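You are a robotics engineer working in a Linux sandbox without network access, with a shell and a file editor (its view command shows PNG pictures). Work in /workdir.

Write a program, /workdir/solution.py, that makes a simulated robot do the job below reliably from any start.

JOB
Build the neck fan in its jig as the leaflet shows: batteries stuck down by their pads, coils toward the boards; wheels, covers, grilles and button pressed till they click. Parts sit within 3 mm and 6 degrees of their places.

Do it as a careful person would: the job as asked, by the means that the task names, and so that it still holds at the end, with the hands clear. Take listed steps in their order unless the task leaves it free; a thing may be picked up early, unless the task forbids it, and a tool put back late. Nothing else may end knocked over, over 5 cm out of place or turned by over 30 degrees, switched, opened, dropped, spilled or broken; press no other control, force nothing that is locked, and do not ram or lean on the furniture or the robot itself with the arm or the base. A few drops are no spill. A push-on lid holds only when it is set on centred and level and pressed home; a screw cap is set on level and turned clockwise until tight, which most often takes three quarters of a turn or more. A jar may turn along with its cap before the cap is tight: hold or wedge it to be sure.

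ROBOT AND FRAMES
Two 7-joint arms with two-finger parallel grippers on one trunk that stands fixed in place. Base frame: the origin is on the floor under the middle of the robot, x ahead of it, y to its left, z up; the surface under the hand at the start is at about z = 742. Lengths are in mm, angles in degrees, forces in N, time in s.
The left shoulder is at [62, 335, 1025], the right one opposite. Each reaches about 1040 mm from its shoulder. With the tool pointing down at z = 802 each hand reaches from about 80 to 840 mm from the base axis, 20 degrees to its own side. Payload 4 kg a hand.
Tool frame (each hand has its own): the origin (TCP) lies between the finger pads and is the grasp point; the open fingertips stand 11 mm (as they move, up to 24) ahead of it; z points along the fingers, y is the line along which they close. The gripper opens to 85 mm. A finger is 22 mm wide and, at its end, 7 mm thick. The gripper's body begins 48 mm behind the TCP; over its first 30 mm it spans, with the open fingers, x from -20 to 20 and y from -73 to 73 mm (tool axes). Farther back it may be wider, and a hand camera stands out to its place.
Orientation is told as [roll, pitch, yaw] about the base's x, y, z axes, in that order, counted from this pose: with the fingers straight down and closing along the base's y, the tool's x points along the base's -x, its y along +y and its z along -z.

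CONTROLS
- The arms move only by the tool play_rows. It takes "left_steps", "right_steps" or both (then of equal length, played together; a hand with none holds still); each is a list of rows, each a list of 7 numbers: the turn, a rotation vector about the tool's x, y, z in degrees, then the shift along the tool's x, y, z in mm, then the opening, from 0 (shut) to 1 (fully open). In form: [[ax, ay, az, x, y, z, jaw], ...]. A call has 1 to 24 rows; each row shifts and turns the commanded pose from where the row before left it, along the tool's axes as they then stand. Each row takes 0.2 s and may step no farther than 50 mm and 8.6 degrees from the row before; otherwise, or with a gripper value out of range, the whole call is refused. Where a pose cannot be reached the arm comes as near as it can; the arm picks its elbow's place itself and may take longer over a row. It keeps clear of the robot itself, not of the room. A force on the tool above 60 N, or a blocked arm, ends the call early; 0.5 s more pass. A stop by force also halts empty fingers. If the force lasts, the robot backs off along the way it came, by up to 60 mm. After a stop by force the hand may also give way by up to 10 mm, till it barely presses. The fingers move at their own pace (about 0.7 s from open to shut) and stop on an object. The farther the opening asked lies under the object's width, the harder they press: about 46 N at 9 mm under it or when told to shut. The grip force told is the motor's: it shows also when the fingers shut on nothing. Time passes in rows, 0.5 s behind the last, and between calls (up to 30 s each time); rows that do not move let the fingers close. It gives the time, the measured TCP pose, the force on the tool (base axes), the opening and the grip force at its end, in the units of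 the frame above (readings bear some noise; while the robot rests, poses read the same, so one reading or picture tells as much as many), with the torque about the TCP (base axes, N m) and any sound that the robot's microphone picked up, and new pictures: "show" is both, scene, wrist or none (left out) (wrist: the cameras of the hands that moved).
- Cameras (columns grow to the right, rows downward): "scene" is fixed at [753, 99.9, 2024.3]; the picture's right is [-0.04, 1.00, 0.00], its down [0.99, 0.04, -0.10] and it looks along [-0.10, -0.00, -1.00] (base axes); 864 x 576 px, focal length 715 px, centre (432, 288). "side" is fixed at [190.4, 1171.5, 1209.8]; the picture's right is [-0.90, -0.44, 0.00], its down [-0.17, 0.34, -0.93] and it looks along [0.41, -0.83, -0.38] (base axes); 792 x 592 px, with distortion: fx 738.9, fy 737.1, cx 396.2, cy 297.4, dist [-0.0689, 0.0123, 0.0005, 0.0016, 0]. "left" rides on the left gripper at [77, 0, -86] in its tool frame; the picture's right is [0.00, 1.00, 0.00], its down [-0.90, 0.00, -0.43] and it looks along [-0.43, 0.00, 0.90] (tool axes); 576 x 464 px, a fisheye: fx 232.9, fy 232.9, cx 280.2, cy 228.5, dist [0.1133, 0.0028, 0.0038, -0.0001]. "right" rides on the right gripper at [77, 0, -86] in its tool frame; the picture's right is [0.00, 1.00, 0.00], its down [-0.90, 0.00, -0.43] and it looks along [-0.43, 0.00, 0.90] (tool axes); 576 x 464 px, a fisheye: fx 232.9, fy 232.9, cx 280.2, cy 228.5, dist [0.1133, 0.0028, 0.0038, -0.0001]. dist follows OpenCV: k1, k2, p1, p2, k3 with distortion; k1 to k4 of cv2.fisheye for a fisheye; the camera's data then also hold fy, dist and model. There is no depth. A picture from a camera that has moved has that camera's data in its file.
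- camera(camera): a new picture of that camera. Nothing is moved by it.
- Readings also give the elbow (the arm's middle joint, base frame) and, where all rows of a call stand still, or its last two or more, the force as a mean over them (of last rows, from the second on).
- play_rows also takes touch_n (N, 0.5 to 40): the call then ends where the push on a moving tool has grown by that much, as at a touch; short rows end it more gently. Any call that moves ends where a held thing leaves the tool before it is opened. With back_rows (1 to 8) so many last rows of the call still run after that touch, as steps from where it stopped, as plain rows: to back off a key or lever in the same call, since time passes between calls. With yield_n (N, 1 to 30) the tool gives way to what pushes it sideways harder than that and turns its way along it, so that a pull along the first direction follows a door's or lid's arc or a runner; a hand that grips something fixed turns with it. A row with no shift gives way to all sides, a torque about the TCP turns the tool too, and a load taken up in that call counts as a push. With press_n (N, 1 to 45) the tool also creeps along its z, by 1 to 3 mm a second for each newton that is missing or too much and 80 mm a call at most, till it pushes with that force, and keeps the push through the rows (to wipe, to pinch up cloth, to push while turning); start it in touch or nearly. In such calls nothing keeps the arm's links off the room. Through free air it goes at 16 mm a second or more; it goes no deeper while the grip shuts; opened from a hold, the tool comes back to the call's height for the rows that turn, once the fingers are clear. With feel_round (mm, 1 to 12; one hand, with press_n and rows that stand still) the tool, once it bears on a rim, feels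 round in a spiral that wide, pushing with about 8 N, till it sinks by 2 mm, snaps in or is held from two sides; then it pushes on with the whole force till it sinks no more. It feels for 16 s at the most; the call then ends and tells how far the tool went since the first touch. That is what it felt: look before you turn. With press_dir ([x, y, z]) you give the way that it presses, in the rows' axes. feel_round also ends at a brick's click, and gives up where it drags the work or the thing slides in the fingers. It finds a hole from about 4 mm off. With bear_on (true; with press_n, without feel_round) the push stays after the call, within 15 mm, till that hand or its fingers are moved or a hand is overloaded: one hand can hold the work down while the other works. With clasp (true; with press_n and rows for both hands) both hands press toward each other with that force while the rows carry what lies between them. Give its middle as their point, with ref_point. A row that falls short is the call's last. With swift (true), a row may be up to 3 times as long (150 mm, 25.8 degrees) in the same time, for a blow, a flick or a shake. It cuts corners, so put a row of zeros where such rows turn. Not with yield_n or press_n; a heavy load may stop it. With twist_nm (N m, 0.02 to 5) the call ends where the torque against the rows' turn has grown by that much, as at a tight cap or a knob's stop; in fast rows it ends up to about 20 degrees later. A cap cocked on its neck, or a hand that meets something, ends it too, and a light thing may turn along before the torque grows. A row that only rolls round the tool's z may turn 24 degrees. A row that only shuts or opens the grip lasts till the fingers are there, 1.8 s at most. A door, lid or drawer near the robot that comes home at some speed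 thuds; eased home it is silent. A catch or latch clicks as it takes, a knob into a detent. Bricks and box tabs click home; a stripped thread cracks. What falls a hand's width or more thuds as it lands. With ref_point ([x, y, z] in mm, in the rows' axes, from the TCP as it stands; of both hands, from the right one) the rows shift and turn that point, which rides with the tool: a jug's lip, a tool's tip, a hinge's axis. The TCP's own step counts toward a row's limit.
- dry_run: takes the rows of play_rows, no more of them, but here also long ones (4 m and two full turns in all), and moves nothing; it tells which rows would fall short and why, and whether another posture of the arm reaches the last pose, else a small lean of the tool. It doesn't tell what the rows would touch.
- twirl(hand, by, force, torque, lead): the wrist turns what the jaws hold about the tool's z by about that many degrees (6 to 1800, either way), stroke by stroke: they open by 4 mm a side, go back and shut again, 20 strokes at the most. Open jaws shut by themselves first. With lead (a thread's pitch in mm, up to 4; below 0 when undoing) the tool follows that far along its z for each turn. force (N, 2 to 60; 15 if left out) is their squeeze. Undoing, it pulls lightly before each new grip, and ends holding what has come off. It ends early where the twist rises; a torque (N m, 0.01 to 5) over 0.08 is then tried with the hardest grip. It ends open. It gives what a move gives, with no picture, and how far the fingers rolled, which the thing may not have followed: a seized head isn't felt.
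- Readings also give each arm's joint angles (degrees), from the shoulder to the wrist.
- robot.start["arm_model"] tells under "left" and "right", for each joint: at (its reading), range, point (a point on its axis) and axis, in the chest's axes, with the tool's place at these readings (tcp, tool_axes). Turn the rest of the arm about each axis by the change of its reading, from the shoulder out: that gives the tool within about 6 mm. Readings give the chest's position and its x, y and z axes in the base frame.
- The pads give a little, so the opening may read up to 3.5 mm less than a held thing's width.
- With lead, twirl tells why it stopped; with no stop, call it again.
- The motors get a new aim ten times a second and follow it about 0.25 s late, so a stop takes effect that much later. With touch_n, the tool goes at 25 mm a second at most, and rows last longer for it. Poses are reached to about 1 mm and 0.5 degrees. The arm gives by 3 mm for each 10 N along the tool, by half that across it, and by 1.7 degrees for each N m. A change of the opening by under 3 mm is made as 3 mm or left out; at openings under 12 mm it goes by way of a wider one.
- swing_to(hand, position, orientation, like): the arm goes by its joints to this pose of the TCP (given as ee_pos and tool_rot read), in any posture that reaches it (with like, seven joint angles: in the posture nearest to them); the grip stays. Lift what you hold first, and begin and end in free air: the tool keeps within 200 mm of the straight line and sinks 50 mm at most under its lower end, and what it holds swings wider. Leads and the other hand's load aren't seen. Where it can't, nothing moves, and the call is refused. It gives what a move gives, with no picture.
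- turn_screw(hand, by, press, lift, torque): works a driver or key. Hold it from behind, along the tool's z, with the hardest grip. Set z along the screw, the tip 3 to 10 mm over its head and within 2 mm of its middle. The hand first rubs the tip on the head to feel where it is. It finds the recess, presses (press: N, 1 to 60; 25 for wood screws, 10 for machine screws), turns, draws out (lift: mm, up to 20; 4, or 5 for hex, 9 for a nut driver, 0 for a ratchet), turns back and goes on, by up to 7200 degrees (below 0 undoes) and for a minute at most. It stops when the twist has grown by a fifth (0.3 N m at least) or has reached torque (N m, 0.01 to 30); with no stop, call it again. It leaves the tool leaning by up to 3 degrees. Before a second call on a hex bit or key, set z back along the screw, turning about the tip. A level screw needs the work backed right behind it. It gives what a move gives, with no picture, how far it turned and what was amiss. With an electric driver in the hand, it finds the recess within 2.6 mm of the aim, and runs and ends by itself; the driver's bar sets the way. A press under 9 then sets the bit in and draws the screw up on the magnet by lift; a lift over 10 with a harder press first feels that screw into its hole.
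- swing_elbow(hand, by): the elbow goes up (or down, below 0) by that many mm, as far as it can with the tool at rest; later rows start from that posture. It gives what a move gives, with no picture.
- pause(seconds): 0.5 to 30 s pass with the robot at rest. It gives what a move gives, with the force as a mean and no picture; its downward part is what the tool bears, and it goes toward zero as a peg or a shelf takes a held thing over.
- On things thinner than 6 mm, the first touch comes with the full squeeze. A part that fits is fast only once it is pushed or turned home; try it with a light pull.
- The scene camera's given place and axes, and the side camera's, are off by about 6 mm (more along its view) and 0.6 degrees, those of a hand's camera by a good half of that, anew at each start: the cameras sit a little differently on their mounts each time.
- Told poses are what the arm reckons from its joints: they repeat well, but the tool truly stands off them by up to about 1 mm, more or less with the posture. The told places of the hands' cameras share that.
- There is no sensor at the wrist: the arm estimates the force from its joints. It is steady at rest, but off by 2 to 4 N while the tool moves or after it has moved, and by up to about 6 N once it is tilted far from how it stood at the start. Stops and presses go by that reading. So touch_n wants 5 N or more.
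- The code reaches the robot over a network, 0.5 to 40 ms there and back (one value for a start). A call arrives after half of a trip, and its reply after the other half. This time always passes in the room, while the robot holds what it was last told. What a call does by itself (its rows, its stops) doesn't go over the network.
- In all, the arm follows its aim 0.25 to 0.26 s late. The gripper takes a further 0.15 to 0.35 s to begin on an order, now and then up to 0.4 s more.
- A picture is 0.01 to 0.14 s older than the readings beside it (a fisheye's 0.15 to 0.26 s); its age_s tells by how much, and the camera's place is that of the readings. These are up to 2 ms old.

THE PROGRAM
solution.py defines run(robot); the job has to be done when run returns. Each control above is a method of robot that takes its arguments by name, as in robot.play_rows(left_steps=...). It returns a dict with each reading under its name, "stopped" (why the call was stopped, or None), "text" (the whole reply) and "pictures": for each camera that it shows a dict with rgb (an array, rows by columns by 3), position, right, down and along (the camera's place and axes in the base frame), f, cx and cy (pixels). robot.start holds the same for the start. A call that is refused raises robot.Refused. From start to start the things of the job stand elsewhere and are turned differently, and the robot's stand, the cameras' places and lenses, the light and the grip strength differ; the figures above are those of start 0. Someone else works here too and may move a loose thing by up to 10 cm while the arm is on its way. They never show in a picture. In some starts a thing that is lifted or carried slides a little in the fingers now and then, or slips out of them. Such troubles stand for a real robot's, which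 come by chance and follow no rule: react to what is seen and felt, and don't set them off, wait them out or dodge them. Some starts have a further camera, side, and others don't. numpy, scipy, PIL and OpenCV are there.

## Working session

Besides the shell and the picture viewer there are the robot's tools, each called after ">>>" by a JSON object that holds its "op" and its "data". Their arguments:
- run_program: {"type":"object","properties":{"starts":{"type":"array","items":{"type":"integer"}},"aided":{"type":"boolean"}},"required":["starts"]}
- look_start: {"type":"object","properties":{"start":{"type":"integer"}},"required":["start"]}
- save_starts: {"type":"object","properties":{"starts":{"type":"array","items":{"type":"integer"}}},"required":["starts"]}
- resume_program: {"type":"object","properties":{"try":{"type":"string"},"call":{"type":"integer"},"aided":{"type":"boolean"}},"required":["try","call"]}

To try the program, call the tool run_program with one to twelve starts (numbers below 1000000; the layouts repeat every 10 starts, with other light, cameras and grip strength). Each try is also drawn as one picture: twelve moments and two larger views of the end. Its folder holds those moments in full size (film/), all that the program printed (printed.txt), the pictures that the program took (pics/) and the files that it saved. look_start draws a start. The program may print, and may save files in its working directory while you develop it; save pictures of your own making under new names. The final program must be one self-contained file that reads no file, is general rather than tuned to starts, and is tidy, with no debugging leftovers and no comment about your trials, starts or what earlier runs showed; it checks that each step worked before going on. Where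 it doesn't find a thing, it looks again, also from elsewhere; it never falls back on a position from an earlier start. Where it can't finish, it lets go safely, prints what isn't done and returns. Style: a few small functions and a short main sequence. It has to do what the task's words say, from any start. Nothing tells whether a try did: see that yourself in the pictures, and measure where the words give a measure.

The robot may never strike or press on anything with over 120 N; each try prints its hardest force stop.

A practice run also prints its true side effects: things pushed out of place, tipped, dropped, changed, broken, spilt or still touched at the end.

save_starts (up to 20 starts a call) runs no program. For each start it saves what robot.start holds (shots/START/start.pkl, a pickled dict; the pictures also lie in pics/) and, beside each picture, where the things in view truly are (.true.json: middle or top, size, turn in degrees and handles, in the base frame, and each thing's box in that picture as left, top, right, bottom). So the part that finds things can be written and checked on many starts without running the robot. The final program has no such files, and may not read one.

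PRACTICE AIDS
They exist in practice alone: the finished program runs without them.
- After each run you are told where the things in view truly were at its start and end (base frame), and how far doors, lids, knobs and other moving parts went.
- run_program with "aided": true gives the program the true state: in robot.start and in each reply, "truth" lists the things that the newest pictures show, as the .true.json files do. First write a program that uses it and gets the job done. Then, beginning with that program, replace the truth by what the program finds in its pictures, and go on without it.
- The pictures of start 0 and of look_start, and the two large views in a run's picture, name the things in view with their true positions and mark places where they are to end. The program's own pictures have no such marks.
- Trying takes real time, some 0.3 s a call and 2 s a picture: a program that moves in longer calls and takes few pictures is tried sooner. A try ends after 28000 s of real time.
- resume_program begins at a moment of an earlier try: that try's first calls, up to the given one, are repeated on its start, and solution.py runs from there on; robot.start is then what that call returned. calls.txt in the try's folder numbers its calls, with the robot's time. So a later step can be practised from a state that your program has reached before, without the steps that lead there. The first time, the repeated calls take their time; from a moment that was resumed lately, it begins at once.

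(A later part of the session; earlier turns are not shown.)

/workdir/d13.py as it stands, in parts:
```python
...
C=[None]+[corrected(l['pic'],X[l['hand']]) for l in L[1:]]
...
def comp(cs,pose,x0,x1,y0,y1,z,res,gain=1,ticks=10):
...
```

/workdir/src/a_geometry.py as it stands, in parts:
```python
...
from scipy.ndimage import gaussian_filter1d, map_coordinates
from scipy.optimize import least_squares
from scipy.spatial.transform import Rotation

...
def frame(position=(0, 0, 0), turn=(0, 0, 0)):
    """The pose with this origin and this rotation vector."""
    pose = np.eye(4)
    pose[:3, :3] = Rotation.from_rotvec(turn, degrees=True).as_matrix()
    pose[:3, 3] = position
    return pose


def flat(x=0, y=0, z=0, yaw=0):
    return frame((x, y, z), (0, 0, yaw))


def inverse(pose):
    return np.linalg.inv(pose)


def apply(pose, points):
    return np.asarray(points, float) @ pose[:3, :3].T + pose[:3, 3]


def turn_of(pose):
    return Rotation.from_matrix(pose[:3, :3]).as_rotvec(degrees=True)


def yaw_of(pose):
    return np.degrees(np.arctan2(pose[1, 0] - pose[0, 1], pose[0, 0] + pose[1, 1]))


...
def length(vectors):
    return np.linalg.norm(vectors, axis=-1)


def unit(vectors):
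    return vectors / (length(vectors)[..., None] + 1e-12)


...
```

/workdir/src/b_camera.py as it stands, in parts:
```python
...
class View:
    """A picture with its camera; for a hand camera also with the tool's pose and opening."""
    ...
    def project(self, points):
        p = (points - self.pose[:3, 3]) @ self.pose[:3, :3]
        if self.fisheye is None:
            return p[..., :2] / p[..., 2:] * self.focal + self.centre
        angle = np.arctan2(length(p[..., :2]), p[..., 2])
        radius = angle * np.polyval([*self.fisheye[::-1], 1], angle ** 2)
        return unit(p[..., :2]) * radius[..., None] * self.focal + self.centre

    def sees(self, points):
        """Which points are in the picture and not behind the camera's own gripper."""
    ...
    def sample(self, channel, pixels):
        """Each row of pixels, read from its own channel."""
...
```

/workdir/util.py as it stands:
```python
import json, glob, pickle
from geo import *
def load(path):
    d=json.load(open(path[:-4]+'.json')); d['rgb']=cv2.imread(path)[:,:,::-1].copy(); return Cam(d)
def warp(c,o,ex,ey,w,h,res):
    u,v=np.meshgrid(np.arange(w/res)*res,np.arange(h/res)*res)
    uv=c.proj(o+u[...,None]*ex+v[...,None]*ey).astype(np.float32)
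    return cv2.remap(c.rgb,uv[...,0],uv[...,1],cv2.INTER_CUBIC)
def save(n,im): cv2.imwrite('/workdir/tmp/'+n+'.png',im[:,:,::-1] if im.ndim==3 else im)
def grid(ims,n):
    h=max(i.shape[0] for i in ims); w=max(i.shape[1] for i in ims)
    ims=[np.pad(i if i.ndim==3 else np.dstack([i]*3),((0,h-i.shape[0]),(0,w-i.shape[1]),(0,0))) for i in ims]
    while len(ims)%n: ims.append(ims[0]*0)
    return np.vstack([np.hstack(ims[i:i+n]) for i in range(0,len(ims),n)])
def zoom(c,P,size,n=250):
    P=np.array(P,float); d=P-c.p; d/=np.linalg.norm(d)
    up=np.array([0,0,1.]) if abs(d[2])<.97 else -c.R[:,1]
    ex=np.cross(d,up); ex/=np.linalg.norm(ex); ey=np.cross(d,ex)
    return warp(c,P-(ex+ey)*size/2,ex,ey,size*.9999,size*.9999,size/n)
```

View /workdir/tmp/a.png

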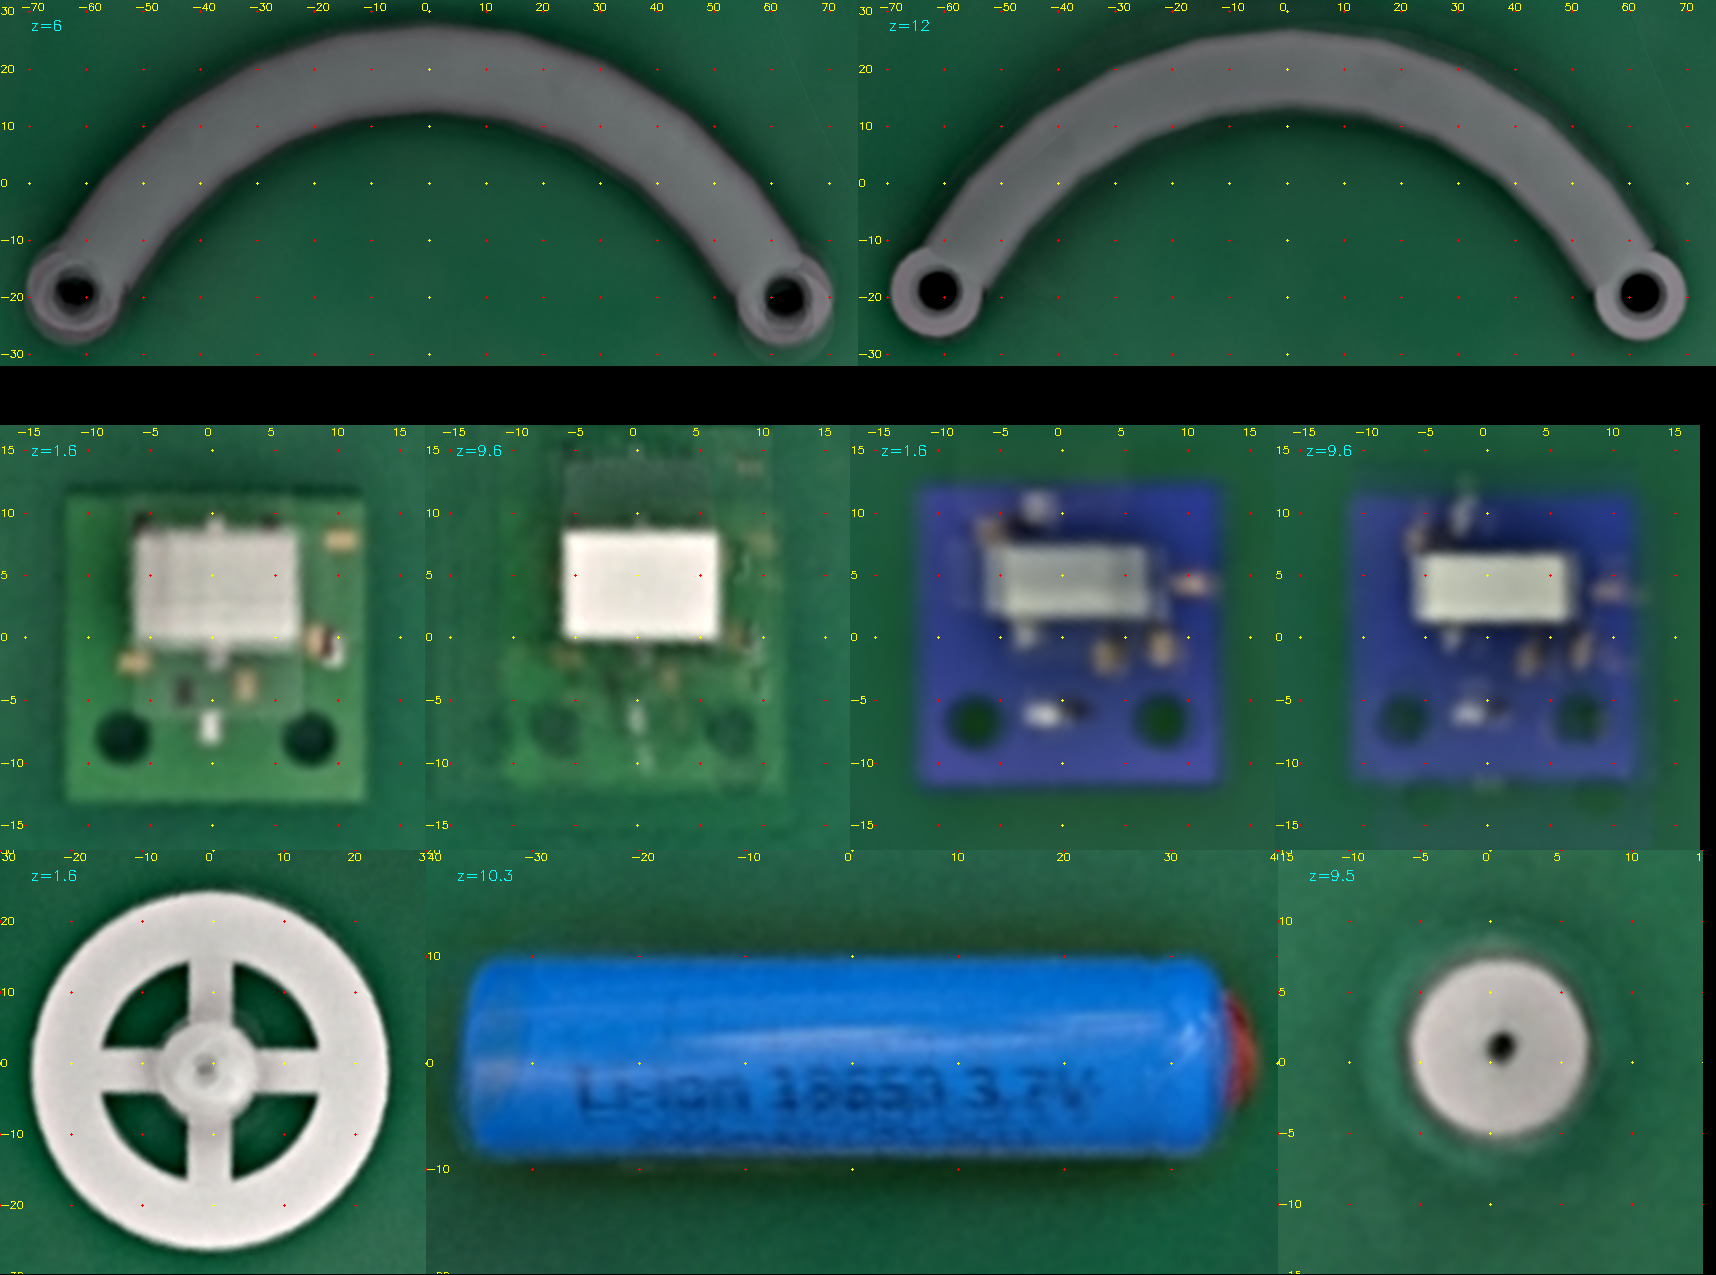

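```bash
cd /workdir && cat > src/c_shapes.py <<'E'
# ---------------------------------------------------------------- shapes
# A part's origin is on its underside and its x points to the neck once it is built in.
# The jig's origin is in the middle of its top.

def ring(radius, x=0, y=0, start=0, end=360):
    angle = np.radians(np.linspace(start, end, 49))
    return np.c_[x + radius * np.cos(angle), y + radius * np.sin(angle)]


def box(x0, x1, y0, y1):
    return np.array([(x0, y0), (x1, y0), (x1, y1), (x0, y1), (x0, y0)], float)


def edge(path, z, channel, top=None, bend=0, step=1.5):
    """Points along a contour; the channel is stronger on the path's left.

    With top it is a wall from z up to there, with bend it is rounded by that radius.
    Rows hold x, y, z, the outward normal, half the wall's height, the bend and the channel.
    """
    path = np.asarray(path, float)
    run = np.r_[0, np.cumsum(length(np.diff(path, axis=0)))]
    count = max(2, round(run[-1] / step))
    at = (np.arange(count) + 0.5) * run[-1] / count
    before, here, after = (np.c_[np.interp(s, run, path[:, 0]), np.interp(s, run, path[:, 1])]
                           for s in (at - 0.7, at, at + 0.7))
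    way, one = unit(after - before), np.ones(count)
    top = z if top is None else top
    return np.c_[here, one * (z + top) / 2, way[:, 1], -way[:, 0], 0 * one,
                 one * (top - z) / 2, one * bend, one * channel]


def mirrored(edges, sign=-1):
    return edges * [1, sign, 1, 1, sign, 1, 1, 1, 1]


def pod_outline(inset=0):
    """The outline that the right shell and the right cover share, open at the neck."""
    x = np.linspace(2, 167, 56)
    middle = 0.0066 * np.maximum(x - 106.8, 0) ** 2
    half = np.interp(x, [0, 20, 40, 60, 100, 120, 167.5], [28.45, 27.7, 26.85, 25.55, 22.4, 20.75, 15.9])
    half -= inset * np.hypot(1, np.gradient(middle, x))
    return np.vstack([np.c_[x, middle + half][::-1], ring(28.45 - inset, 0, 0, 90, 270), np.c_[x, middle - half]])


def shell_edges():
    return [edge(pod_outline(), 22, LIGHT, step=3), edge(pod_outline(2)[:48][::-1], 22, LIGHT, step=3),
            edge(pod_outline(2)[-48:][::-1], 22, LIGHT, step=3), edge(ring(26.45)[::-1], 22, LIGHT, step=2),
            edge(ring(28.45, 0, 0, -45, 45), 22, LIGHT, step=2)]


def cover_edges():
    slots = [edge(box(x - 1.3, x + 1.3, 4.3, 23.2 - 0.073 * x)[::-1], 15, LIGHT, step=2.5) for x in range(45, 94, 8)]
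    return [edge(pod_outline(), 3, LIGHT, top=9, step=4), edge(ring(17.2)[::-1], 15, LIGHT), np.vstack(slots)]


def motor_edges():
    return [edge(ring(6.4), 9.5, LIGHT, step=0.8), edge(ring(10), 1, GREEN, step=1.5)]


def wheel_edges():
    return [edge(ring(20.3), 12.6, YELLOW), edge(ring(9.5), 12.6, YELLOW, step=1)]


def plate_edges():
    window = np.vstack([[(3, 8)], ring(15.3, 0, 0, 78.7, 11.3), [(8, 3)]])
    windows = [edge(window @ flat(yaw=a)[:2, :2], 1.6, LIGHT) for a in (0, 90, 180, 270)]
    return [edge(ring(25.4), 1.6, LIGHT, step=2), np.vstack(windows)]


def battery_edges():
    return [edge([(-31, 0), (31, 0)], 10.3, BLUE, bend=9), edge([(31, 0), (-31, 0)], 10.3, BLUE, bend=9),
            edge([(-33, 3), (-33, -3)], 1.8, BLUE, top=18.8, step=0.5),
            edge([(33, -3), (33, 3)], 2.8, BLUE, top=17.8, step=0.5)]


def board_edges(channel, depth):
    holes = [edge(ring(2.2, -7.2, y)[::-1], 1.6, channel, step=1) for y in (-7.5, 7.5)]
    return [edge(box(-12, 12, -12, 12), 1.6, channel), np.vstack(holes),
            edge(box(4.5 - depth / 2, 4.5 + depth / 2, -6, 6), 9.6, LIGHT, step=0.6)]


BAND_RADIUS, BAND_CENTRE, BAND_EYE = 68.3, -29.5, 61.6


def band_edges():
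    eyes = [edge(ring(8, 0, y, 50 + turn, 310 + turn), 12, LIGHT) for y, turn in ((BAND_EYE, -25), (-BAND_EYE, 25))]
    holes = [edge(ring(3.8, 0, y)[::-1], 11.5, LIGHT, step=1) for y in (BAND_EYE, -BAND_EYE)]
    return [edge(ring(BAND_RADIUS + 2, BAND_CENTRE, 0, -55, 55), 6, LIGHT, bend=6, step=2.5),
            edge(ring(BAND_RADIUS - 2, BAND_CENTRE, 0, 55, -55), 6, LIGHT, bend=6, step=2.5),
            np.vstack(eyes), np.vstack(holes)]


def grille_edges(channel):
    return [edge(ring(21), 3, channel, top=6.5)]


def button_edges():
    return [edge(ring(6.5), 0, RED, top=9, step=0.7)]


def jig_edges():
    half = []
    for (x0, y0, x1, y1), tops in [((3, 98.2, 23, 96.8), (8, 12)), ((23, 52.8, 3, 51.4), (8, 12)),
                                   ((46, 92.3, 63, 84), (8, 12)), ((63, 45.3, 46, 51), (8, 12)),
                                   ((-104.5, 96, -95, 102.5), (8, 12)), ((-110.5, 87, -104.5, 96), (8, 12)),
                                   ((-104.5, 54, -110.5, 63), (8, 12)), ((-95, 47.5, -104.5, 54), (8, 12))]:
        face = np.array([(x0, y0), (x1, y1)])
        out = unit(np.array([y0 - y1, x1 - x0])) * 6.5
        half += [edge(face[::-1], 0, RED, top=tops[0], step=2), edge(face + out, 0, RED, top=tops[1], step=2)]
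    half += [edge([(85.5, 39), (85.5, 63)], 0, RED, top=3, step=2), edge([(91.5, 63), (91.5, 39)], 0, RED, top=5, step=2)]
    return [edge(box(-131, 131, -123.5, 123.5), 0, RED, step=4), edge(box(100, 118, -14, 14)[::-1], 0, RED, top=5, step=2),
            *[np.vstack([e, mirrored(e)]) for e in half]]


E
cat > src/d_fit.py <<'E'
# ---------------------------------------------------------------- fitting shapes to pictures

def contour(edges, pose, view):
    """The model's points that form its contour from this camera, in the part's axes, and their tangents."""
    points, normal, wall, bend = edges[:, :3], edges[:, 3:6], edges[:, 6], edges[:, 7]
    to_eye = apply(inverse(pose), view.pose[:3, 3]) - points
    across, up = unit(np.c_[to_eye[:, 2], -np.sum(to_eye * normal, axis=1)]).T
    points = points + normal * (bend * across)[:, None] + np.outer(bend * up + wall * np.sign(up), [0, 0, 1])
    return points, np.cross([0, 0, 1], normal)


@dataclass
class Match:
    """Contour points of a model and where one picture shows them."""
    view: View
    points: np.ndarray
    pixels: np.ndarray
    normals: np.ndarray
    weights: np.ndarray

    def misses(self, pose, swell=0):
        return np.sum((self.view.project(apply(pose, self.points)) - self.pixels) * self.normals, axis=1) + swell


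def visible_contour(edges, pose, view):
    points, tangents = contour(edges, pose, view)
    seen = view.sees(apply(pose, points))
    pixels = view.project(apply(pose, points[seen]))
    way = unit(view.project(apply(pose, (points + 0.1 * tangents)[seen])) - pixels)
    return points[seen], pixels, np.c_[-way[:, 1], way[:, 0]], edges[seen, 8].astype(int)


def match(edges, pose, view, reach):
    """Seeks each contour point along its normal, up to reach pixels away."""
    points, pixels, normals, channel = visible_contour(edges, pose, view)
    steps = np.arange(-reach - 1.5, reach + 1.6, 0.5)
    profile = view.sample(channel, pixels[:, None] + steps[:, None] * normals[:, None])
    drop = -2 * gaussian_filter1d(profile, 1.2, axis=1, order=1, mode="nearest")
    peaks = np.where((drop >= np.roll(drop, 1, 1)) & (drop > np.roll(drop, -1, 1)), drop, 0)
    best = np.argmax((peaks * np.exp(-(steps / reach) ** 2))[:, 2:-2], axis=1) + 2
    a, b, c = (drop[np.arange(len(best)), best + k] for k in (-1, 0, 1))
    shift = steps[best] + np.clip(0.25 * (c - a) / np.maximum(2 * b - a - c, 1e-6), -0.5, 0.5)
    weights = np.clip((peaks[np.arange(len(best)), best] - 2) / 8, 0, 1)
    return Match(view, points, pixels + shift[:, None] * normals, normals, weights)


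def soft(misses, scale):
    """Residuals in which outliers count little."""
    return np.sign(misses) * np.sqrt(np.log1p((misses / scale) ** 2)) * min(1, scale / 0.7)


def fit(edges, views, pose, spread, prior=None, reaches=(5, 3, 2)):
    """Fits a model's pose to pictures; returns it with the share of its contour that was found.

    spread is how far it may be from the prior pose: along, then about its own x, y and z.
    """
    prior = pose if prior is None else prior
    start = inverse(prior) @ pose
    x, spread = np.r_[start[:3, 3], turn_of(start), 0], np.r_[spread, 0.15]
    for reach in reaches:
        matches = [match(edges, pose, view, reach) for view in views]
        weights = np.concatenate([m.weights for m in matches])

        def misses(x):
            return np.concatenate([m.misses(prior @ frame(x[:3], x[3:6]), x[6]) for m in matches])

        x = least_squares(lambda x: np.r_[weights * soft(misses(x), reach / 4), x / spread], x, max_nfev=20).x
        pose = prior @ frame(x[:3], x[3:6])
    return pose, np.sum(weights * (np.abs(misses(x)) < 1)) / max(len(weights), 20)


E
cat > dev.py <<'E'
import glob,pickle,json,sys
for f in sorted(glob.glob('/workdir/src/[a-y]*.py')): exec(compile(open(f).read(),f,'exec'))
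import util
from util import save,grid
np.set_printoptions(suppress=True,linewidth=200,precision=2)
def toolpose(l):
    T=np.eye(4); T[:3,3],T[:3,:3]=l['pose']; return T
def views13():
    L=pickle.load(open('/workdir/runs/004_start13/log.pkl','rb')); X=pickle.load(open('/workdir/tmp/cal13.pkl','rb'))
    return [View(L[0]['pic'])]+[View(l['pic'],frame(X[l['hand']][:3],X[l['hand']][3:]),toolpose(l),85) for l in L[1:]]
def show(v,items,n=400,margin=15):
    px=[visible_contour(e,p,v)[1] for e,p in items]; al=np.vstack(px)
    if not len(al): return np.zeros((n,n,3),np.uint8)
    c=(al.min(0)+al.max(0))/2; s=n/((al.max(0)-al.min(0)).max()+2*margin)
    A=np.array([[s,0,n/2-s*c[0]],[0,s,n/2-s*c[1]]]); im=cv2.warpAffine(v.rgb,A,(n,n),flags=cv2.INTER_CUBIC)
    for p,col in zip(px,[(255,0,255),(0,255,255),(255,255,0)]*9):
        for q in p: cv2.circle(im,tuple(np.round((A[:,:2]@q+A[:,2])*8).astype(int)),5,col,-1,cv2.LINE_AA,3)
    return im
def six(T): return np.r_[T[:3,3],turn_of(flat(yaw=-yaw_of(T))@T)[:2],yaw_of(T)]
def refine(groups,V,pose,shift=True):
    for gi,g in enumerate(groups):
        def mod(x):
            e=g.copy(); e[:,:3]+=e[:,3:6]*x[0]; e[:,2]+=(x[1]+x[2])/2 if g[0,6] else x[1]; e[:,6]+=(x[2]-x[1])/2 if g[0,6] else 0; e[:,7]+=x[2] if g[0,7] else 0; e[:,:2]+=x[3:5]*shift; return e
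        x=np.zeros(5)
        for reach in (4,3,2):
            M=[(v,v.sees(apply(pose,contour(mod(x),pose,v)[0])),match(mod(x),pose,v,reach)) for v in V]
            def res(x,raw=False):
                r=[];w=[]
                for v,s,m in M:
                    m.points=contour(mod(x),pose,v)[0][s]; r.append(m.misses(pose)); w.append(m.weights*(length(apply(pose,g[s,:3])-v.pose[:3,3])<190))
                r,w=np.concatenate(r),np.concatenate(w)
                return (r,w) if raw else np.r_[w*soft(r,reach/4),x*.3]
            x=least_squares(res,x,max_nfev=12).x
        r,w=res(x,True); print(f'  g{gi} at',g[0,:3],'dn,dzb,dzt,dx,dy',x,'med',np.median(abs(r[w>0])).round(2),'w',w[w>0].mean().round(2))
E
cat > tmp/m2.py <<'E'
import sys; sys.path.insert(0,'/workdir')
from dev import *
V=views13(); Z=743
T={'jig':(jig_edges(),V[1:26]+V[180:190],flat(651.1,-67.8,755,3.1)),
'shell':(shell_edges(),V[26:45],flat(393.8,-259.2,Z,90.3)),
'cover':(cover_edges(),V[45:63],flat(361.7,-496.5,Z,60)),
'motor':(motor_edges(),V[70:77],flat(606.5,-470,Z)),
'motorL':(motor_edges(),V[113:120],flat(627,367,Z)),
'wheel':(wheel_edges(),V[106:113],flat(690,471,Z)),
'plate':(plate_edges(),V[77:84],flat(695,-528,Z,2)),
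'battery':(battery_edges(),V[84:91],flat(666.5,-308,Z,59)),
'boardR':(board_edges(GREEN,8.5),V[91:99],flat(731,-314.5,Z,169+90)),
'boardL':(board_edges(BLUE,5.5),V[152:159],flat(655.5,103,Z,-35+90)),
'band':(band_edges(),V[140:152],flat(717,252,Z,-174)@flat(0,-19,0,90)),
'grille':(grille_edges(RED),V[63:70],flat(536,-262,Z)),
'button':(button_edges(),V[99:106],flat(720,-238,Z))}
import d13
for n,i,uv in (('grille',68,None),('button',105,None)):
    c=d13.C[i]; p=T[n][2]; im=util.warp(c,p[:3,3]+[-30,-30,6],np.array([0,1,0]),np.array([1,0,0]),60,60,.5).astype(int); m=np.argwhere(im[...,0]-im[...,1]>70).mean(0)*.5-30; p[:2,3]+=m
ims=[]
for n in sys.argv[1:] or T:
    g,vs,p=T[n]; e=np.vstack(g)
    p,q=fit(e,vs,p,[5,5,.01,.01,.01,3],reaches=(8,5,3,2)); print(n,six(p),round(q,2),len(e))
    refine(g,vs,p,n not in('jig','battery'))
    ims+=[show(v,[(e,p)],280) for v in vs[1:4:2]]
save('a',grid(ims,6))
E
time python3 tmp/m2.py
```

```text
jig [651.1 -67.8 755.    0.   -0.    3.1] 0.3 588
  g0 at [-129.  -123.5    0. ] dn,dzb,dzt,dx,dy [ 0.89 -0.69  0.    0.    0.  ] med 0.45 w 0.98
  g1 at [100.  -13.    2.5] dn,dzb,dzt,dx,dy [ 0.17  5.42 -4.45  0.    0.  ] med 0.45 w 0.9
  g2 at [22.   96.87  4.  ] dn,dzb,dzt,dx,dy [ 0.65  5.56 -7.73  0.    0.  ] med 0.43 w 0.72
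  g3 at [  4.45 104.61   6.  ] dn,dzb,dzt,dx,dy [-0.76  9.11  0.11  0.    0.  ] med 0.43 w 0.93
  g4 at [ 4.   51.47  4.  ] dn,dzb,dzt,dx,dy [ 0.63  6.34 -7.8   0.    0.  ] med 0.66 w 0.84
  g5 at [22.45 46.25  6.  ] dn,dzb,dzt,dx,dy [ -0.85   9.07 -11.81   0.     0.  ] med 0.55 w 0.8
  g6 at [62.06 84.46  4.  ] dn,dzb,dzt,dx,dy [ 0.02  7.05 -7.54  0.    0.  ] med 0.4 w 0.77
  g7 at [49.8  97.68  6.  ] dn,dzb,dzt,dx,dy [-0.15  9.19 -3.7   0.    0.  ] med 0.53 w 0.86
  g8 at [46.94 50.68  4.  ] dn,dzb,dzt,dx,dy [-0.38  7.06 -8.01  0.    0.  ] med 0.59 w 0.85
  g9 at [59.99 39.45  6.  ] dn,dzb,dzt,dx,dy [-0.28  8.15 -9.8   0.    0.  ] med 0.59 w 0.69
  g10 at [-95.79 101.96   4.  ] dn,dzb,dzt,dx,dy [-1.    4.96 -8.01  0.    0.  ] med 0.43 w 0.66
  g11 at [-107.38  101.91    6.  ] dn,dzb,dzt,dx,dy [ 0.83  8.79 -3.83  0.    0.  ] med 0.48 w 0.88
  g12 at [-105.1   95.1    4. ] dn,dzb,dzt,dx,dy [-1.39  4.39 -7.85  0.    0.  ] med 0.33 w 0.63
  g13 at [-115.31   91.51    6.  ] dn,dzb,dzt,dx,dy [ 1.17  8.98 -2.36  0.    0.  ] med 0.36 w 0.9
  g14 at [-109.9   62.1    4. ] dn,dzb,dzt,dx,dy [-0.98  6.98 -8.32  0.    0.  ] med 0.41 w 0.73
  g15 at [-110.51   51.29    6.  ] dn,dzb,dzt,dx,dy [  0.89   8.71 -11.18   0.     0.  ] med 0.38 w 0.85
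  g16 at [-103.71   53.46    4.  ] dn,dzb,dzt,dx,dy [-0.81  7.24 -8.14  0.    0.  ] med 0.55 w 0.76
  g17 at [-99.46  42.68   6.  ] dn,dzb,dzt,dx,dy [ 0.54  8.62 -9.66  0.    0.  ] med 0.39 w 0.82
  g18 at [85.5 40.   1.5] dn,dzb,dzt,dx,dy [ 0.2   1.12 -2.88  0.    0.  ] med 0.35 w 0.87
  g19 at [91.5 62.   2.5] dn,dzb,dzt,dx,dy [ 0.75  3.8  -6.32  0.    0.  ] med 0.35 w 0.94
shell [ 393.8 -259.2  743.     0.     0.    90.3] 0.9 348
  g0 at [165.75  39.03  22.  ] dn,dzb,dzt,dx,dy [ 0.08 -0.25  0.   -0.1   0.02] med 0.21 w 1.0
  g1 at [27.51 25.38 22.  ] dn,dzb,dzt,dx,dy [ 0.21 -0.24 -0.   -0.25  0.06] med 0.2 w 1.0
  g2 at [165.88   9.51  22.  ] dn,dzb,dzt,dx,dy [ 0.61 -0.34  0.    0.24 -0.42] med 0.21 w 1.0
  g3 at [26.38 -1.   22.  ] dn,dzb,dzt,dx,dy [ 0.02 -0.73  0.   -0.16  0.04] med 0.27 w 1.0
  g4 at [ 20.82 -19.39  22.  ] dn,dzb,dzt,dx,dy [ 0.08 -0.88 -0.   -0.33  0.01] med 0.31 w 1.0
cover [ 361.7 -496.5  743.    -0.     0.    60. ] 0.85 274
  g0 at [165.34  38.75   6.  ] dn,dzb,dzt,dx,dy [-0.23 -0.27  1.96 -0.51  0.27] med 0.27 w 1.0
  g1 at [17.15 -0.75 15.  ] dn,dzb,dzt,dx,dy [-0.05 -0.52 -0.   -0.13  0.03] med 0.26 w 1.0
  g2 at [43.7   5.51 15.  ] dn,dzb,dzt,dx,dy [ 0.07 -0.39 -0.    0.08 -0.17] med 0.2 w 1.0
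motor [ 606.59 -470.02  743.     -0.      0.      0.01] 0.35 92
  g0 at [6.37 0.4  9.5 ] dn,dzb,dzt,dx,dy [ 0.09 -1.94 -0.    0.09  0.12] med 0.48 w 0.99
  g1 at [9.95 0.75 1.  ] dn,dzb,dzt,dx,dy [-0.16  0.19 -0.    0.17 -0.02] med 0.51 w 0.06
motorL [627.36 367.31 743.     0.     0.    -0.04] 0.42 92
  g0 at [6.37 0.4  9.5 ] dn,dzb,dzt,dx,dy [ 0.02 -0.27 -0.   -0.    0.06] med 0.34 w 1.0
  g1 at [9.95 0.75 1.  ] dn,dzb,dzt,dx,dy [-0.35  0.3  -0.   -0.08  0.17] med 0.25 w 0.05
wheel [690.05 470.67 743.     0.    -0.    -0.03] 0.77 145
  g0 at [20.25  0.75 12.6 ] dn,dzb,dzt,dx,dy [ 0.57  0.09  0.   -0.   -0.02] med 0.26 w 0.97
  g1 at [ 9.47  0.5  12.6 ] dn,dzb,dzt,dx,dy [ 0.03  0.13 -0.    0.03 -0.02] med 0.28 w 0.95
plate [ 695. -528.  743.    0.    0.    2.] 0.76 164
  g0 at [25.33  0.99  1.6 ] dn,dzb,dzt,dx,dy [-0.04 -0.77  0.    0.43  0.13] med 0.22 w 1.0
  g1 at [3.   8.76 1.6 ] dn,dzb,dzt,dx,dy [-0.1  -0.47 -0.    0.37  0.06] med 0.49 w 0.99
battery [ 666.5 -308.   743.     0.     0.    59. ] 0.85 106
  g0 at [-30.24   0.    10.3 ] dn,dzb,dzt,dx,dy [-0.17 -0.09  0.2   0.    0.  ] med 0.31 w 1.0
  g1 at [30.24  0.   10.3 ] dn,dzb,dzt,dx,dy [-1.76  0.21  1.64  0.    0.  ] med 0.29 w 1.0
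  g2 at [-33.     2.75  10.3 ] dn,dzb,dzt,dx,dy [ 0.43  0.31 -1.98  0.    0.  ] med 0.35 w 1.0
  g3 at [33.   -2.75 10.3 ] dn,dzb,dzt,dx,dy [1.88 3.69 0.52 0.   0.  ] med 0.37 w 1.0
boardR [ 731.  -314.5  743.     0.     0.  -101. ] 0.44 160
  g0 at [-11.25 -12.     1.6 ] dn,dzb,dzt,dx,dy [-0.   -0.33 -0.   -0.54 -0.12] med 0.36 w 0.21
  g1 at [-5.06 -7.99  1.6 ] dn,dzb,dzt,dx,dy [ 0.23 -0.39 -0.   -0.4  -0.2 ] med 0.42 w 0.51
  g2 at [ 0.55 -6.    9.6 ] dn,dzb,dzt,dx,dy [ 0.1  -0.52  0.    0.14 -0.17] med 0.29 w 1.0
boardL [655.5 103.  743.   -0.   -0.   55. ] 0.58 150
  g0 at [-11.25 -12.     1.6 ] dn,dzb,dzt,dx,dy [ 0.18  0.08 -0.   -0.04  0.18] med 0.28 w 0.97
  g1 at [-5.06 -7.99  1.6 ] dn,dzb,dzt,dx,dy [0.36 0.12 0.   0.15 0.14] med 0.29 w 0.99
  g2 at [ 2.05 -6.    9.6 ] dn,dzb,dzt,dx,dy [-0.04  0.45  0.   -0.84  0.19] med 0.32 w 1.0
band [715.01 270.9  743.    -0.    -0.   -84.  ] 0.6 201
  g0 at [ 11.83 -56.85   6.  ] dn,dzb,dzt,dx,dy [-8.91  0.28  5.24  3.37 -0.03] med 0.37 w 0.93
  g1 at [ 9.54 53.57  6.  ] dn,dzb,dzt,dx,dy [-0.7   0.54  2.46  2.48 -0.28] med 0.42 w 0.93
  g2 at [ 6.9  65.65 12.  ] dn,dzb,dzt,dx,dy [-0.05  0.01  0.   -0.25 -0.2 ] med 0.35 w 0.99
  g3 at [ 3.77 61.1  11.5 ] dn,dzb,dzt,dx,dy [ 0.54 -0.55 -0.   -0.27 -0.25] med 0.39 w 1.0
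grille [ 524.49 -256.34  743.01    0.     -0.     -0.4 ] 0.85 88
  g0 at [20.95  0.75  4.75] dn,dzb,dzt,dx,dy [-0.03  0.02  1.52 -0.03 -0.12] med 0.2 w 1.0
button [ 714.58 -233.56  743.      0.     -0.     -0.05] 0.72 58
  g0 at [6.48 0.35 4.5 ] dn,dzb,dzt,dx,dy [-0.05  0.57  0.74  0.   -0.07] med 0.4 w 1.0
real	0m29.117s
user	0m28.709s
sys	0m1.473s
```

```bash
cd /workdir && python3 - <<'E'
import re
s=open('src/d_fit.py').read()
a=s.index('def soft(')
s=s[:a]+'''def solve(misses, weights, x, spread, scale):
    """Least squares in which misses far above scale count little and x is held to within spread of zero."""
    for _ in range(2):
        now = misses(x)
        slopes = np.array([(misses(x + nudge) - now) / 1e-3 for nudge in np.eye(len(x)) * 1e-3]).T
        step = np.zeros(len(x))
        for _ in range(8):
            trust = weights / (max(scale, 0.7) ** 2 * (1 + ((now + slopes @ step) / scale) ** 2))
            step = -np.linalg.solve(slopes.T * trust @ slopes + np.diag(spread ** -2.0),
                                    slopes.T * trust @ now + x / spread ** 2)
        x = x + step
    return x


'''+s[s.index('def fit('):]
s=s.replace("x = least_squares(lambda x: np.r_[weights * soft(misses(x), reach / 4), x / spread], x, max_nfev=20).x","x = solve(misses, weights, x, spread, reach / 4)")
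open('src/d_fit.py','w').write(s)
s=open('src/a_geometry.py').read().replace("from scipy.optimize import least_squares\n",""); open('src/a_geometry.py','w').write(s)
s=open('dev.py').read().replace("import util\n","import util\nfrom scipy.optimize import least_squares\ndef soft(m,s): return np.sign(m)*np.sqrt(np.log1p((m/s)**2))*min(1,s/.7)\n"); open('dev.py','w').write(s)
E
python3 tmp/m2.py shell cover motor motorL plate battery boardR boardL band| cut -c1-110; python3 -c "
from d13 import *
pose=(651.1,-67.8,755,3.1); cs=C[1:26]+C[180:190]
g=lambda im:(255*(im/255.)**.55).astype(np.uint8)
save('b',grid([np.hstack([g(comp(cs,pose,-125,-55,-115,-22,z,.22,2)),g(comp(cs,pose,-2,120,-115,-22,z,.22,2))]) for z in (0,5,8,11)],2))
"
```

```text
shell [ 393.79 -259.29  742.93   -0.      0.03   90.3 ] 0.94 348
  g0 at [165.75  39.03  22.  ] dn,dzb,dzt,dx,dy [ 0.08 -0.15  0.   -0.01  0.01] med 0.21 w 1.0
  g1 at [27.51 25.38 22.  ] dn,dzb,dzt,dx,dy [ 0.27 -0.12  0.   -0.19  0.1 ] med 0.2 w 1.0
  g2 at [165.88   9.51  22.  ] dn,dzb,dzt,dx,dy [ 0.63 -0.22  0.    0.34 -0.45] med 0.21 w 1.0
  g3 at [26.38 -1.   22.  ] dn,dzb,dzt,dx,dy [ 0.02 -0.65  0.   -0.08  0.02] med 0.27 w 1.0
  g4 at [ 20.82 -19.39  22.  ] dn,dzb,dzt,dx,dy [ 0.08 -0.8   0.   -0.26 -0.  ] med 0.31 w 1.0
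cover [ 361.75 -496.47  742.97   -0.      0.03   60.15] 0.87 274
  g0 at [165.34  38.75   6.  ] dn,dzb,dzt,dx,dy [-0.25 -0.13  2.09 -0.28  0.13] med 0.23 w 1.0
  g1 at [17.15 -0.75 15.  ] dn,dzb,dzt,dx,dy [-0.05 -0.48 -0.   -0.19  0.06] med 0.26 w 1.0
  g2 at [43.7   5.51 15.  ] dn,dzb,dzt,dx,dy [ 0.07 -0.32  0.    0.05 -0.32] med 0.2 w 1.0
motor [ 606.59 -470.03  743.     -0.      0.      0.01] 0.35 92
  g0 at [6.37 0.4  9.5 ] dn,dzb,dzt,dx,dy [ 0.09 -1.94  0.    0.09  0.13] med 0.48 w 0.99
  g1 at [9.95 0.75 1.  ] dn,dzb,dzt,dx,dy [-0.16  0.19 -0.    0.17 -0.02] med 0.51 w 0.06
motorL [627.36 367.31 743.     0.     0.    -0.04] 0.42 92
  g0 at [6.37 0.4  9.5 ] dn,dzb,dzt,dx,dy [ 0.02 -0.27  0.   -0.    0.05] med 0.34 w 1.0
  g1 at [9.95 0.75 1.  ] dn,dzb,dzt,dx,dy [-0.34  0.3  -0.   -0.08  0.17] med 0.25 w 0.05
plate [ 695.38 -527.93  742.99    0.     -0.      1.64] 0.88 164
  g0 at [25.33  0.99  1.6 ] dn,dzb,dzt,dx,dy [-0.04 -0.76 -0.    0.05  0.08] med 0.22 w 1.0
  g1 at [3.   8.76 1.6 ] dn,dzb,dzt,dx,dy [-0.09 -0.46  0.   -0.01  0.  ] med 0.48 w 0.99
battery [ 666.76 -307.58  743.      0.     -0.     58.97] 0.85 106
  g0 at [-30.24   0.    10.3 ] dn,dzb,dzt,dx,dy [-0.19 -0.09  0.2   0.    0.  ] med 0.31 w 1.0
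  g1 at [30.24  0.   10.3 ] dn,dzb,dzt,dx,dy [-1.74  0.21  1.63  0.    0.  ] med 0.27 w 1.0
  g2 at [-33.     2.75  10.3 ] dn,dzb,dzt,dx,dy [ 0.93  0.3  -1.98  0.    0.  ] med 0.35 w 1.0
  g3 at [33.   -2.75 10.3 ] dn,dzb,dzt,dx,dy [1.09 0.1  1.94 0.   0.  ] med 0.4 w 1.0
boardR [ 730.84 -314.62  742.99   -0.      0.   -101.13] 0.48 160
  g0 at [-11.25 -12.     1.6 ] dn,dzb,dzt,dx,dy [-0.   -0.31  0.   -0.69  0.02] med 0.35 w 0.21
  g1 at [-5.06 -7.99  1.6 ] dn,dzb,dzt,dx,dy [ 0.23 -0.38 -0.   -0.55 -0.08] med 0.41 w 0.51
  g2 at [ 0.55 -6.    9.6 ] dn,dzb,dzt,dx,dy [ 0.1  -0.51  0.   -0.   -0.03] med 0.29 w 1.0
boardL [655.21 102.92 743.    -0.    -0.    55.4 ] 0.7 150
  g0 at [-11.25 -12.     1.6 ] dn,dzb,dzt,dx,dy [ 0.18  0.06 -0.    0.19  0.  ] med 0.25 w 0.97
  g1 at [-5.06 -7.99  1.6 ] dn,dzb,dzt,dx,dy [ 0.36  0.12 -0.    0.38 -0.01] med 0.28 w 0.99
  g2 at [ 2.05 -6.    9.6 ] dn,dzb,dzt,dx,dy [-0.03  0.45  0.   -0.61 -0.02] med 0.32 w 1.0
band [714.76 270.92 743.01   0.    -0.01 -84.31] 0.65 201
  g0 at [ 11.83 -56.85   6.  ] dn,dzb,dzt,dx,dy [-8.98  0.28  5.31  3.4   0.07] med 0.37 w 0.93
  g1 at [ 9.54 53.57  6.  ] dn,dzb,dzt,dx,dy [-0.72  0.52  2.5   2.54 -0.18] med 0.42 w 0.93
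  g2 at [ 6.9  65.65 12.  ] dn,dzb,dzt,dx,dy [-0.03  0.05 -0.   -0.09 -0.01] med 0.23 w 0.99
  g3 at [ 3.77 61.1  11.5 ] dn,dzb,dzt,dx,dy [ 0.49 -0.51 -0.   -0.1  -0.03] med 0.28 w 1.0
```

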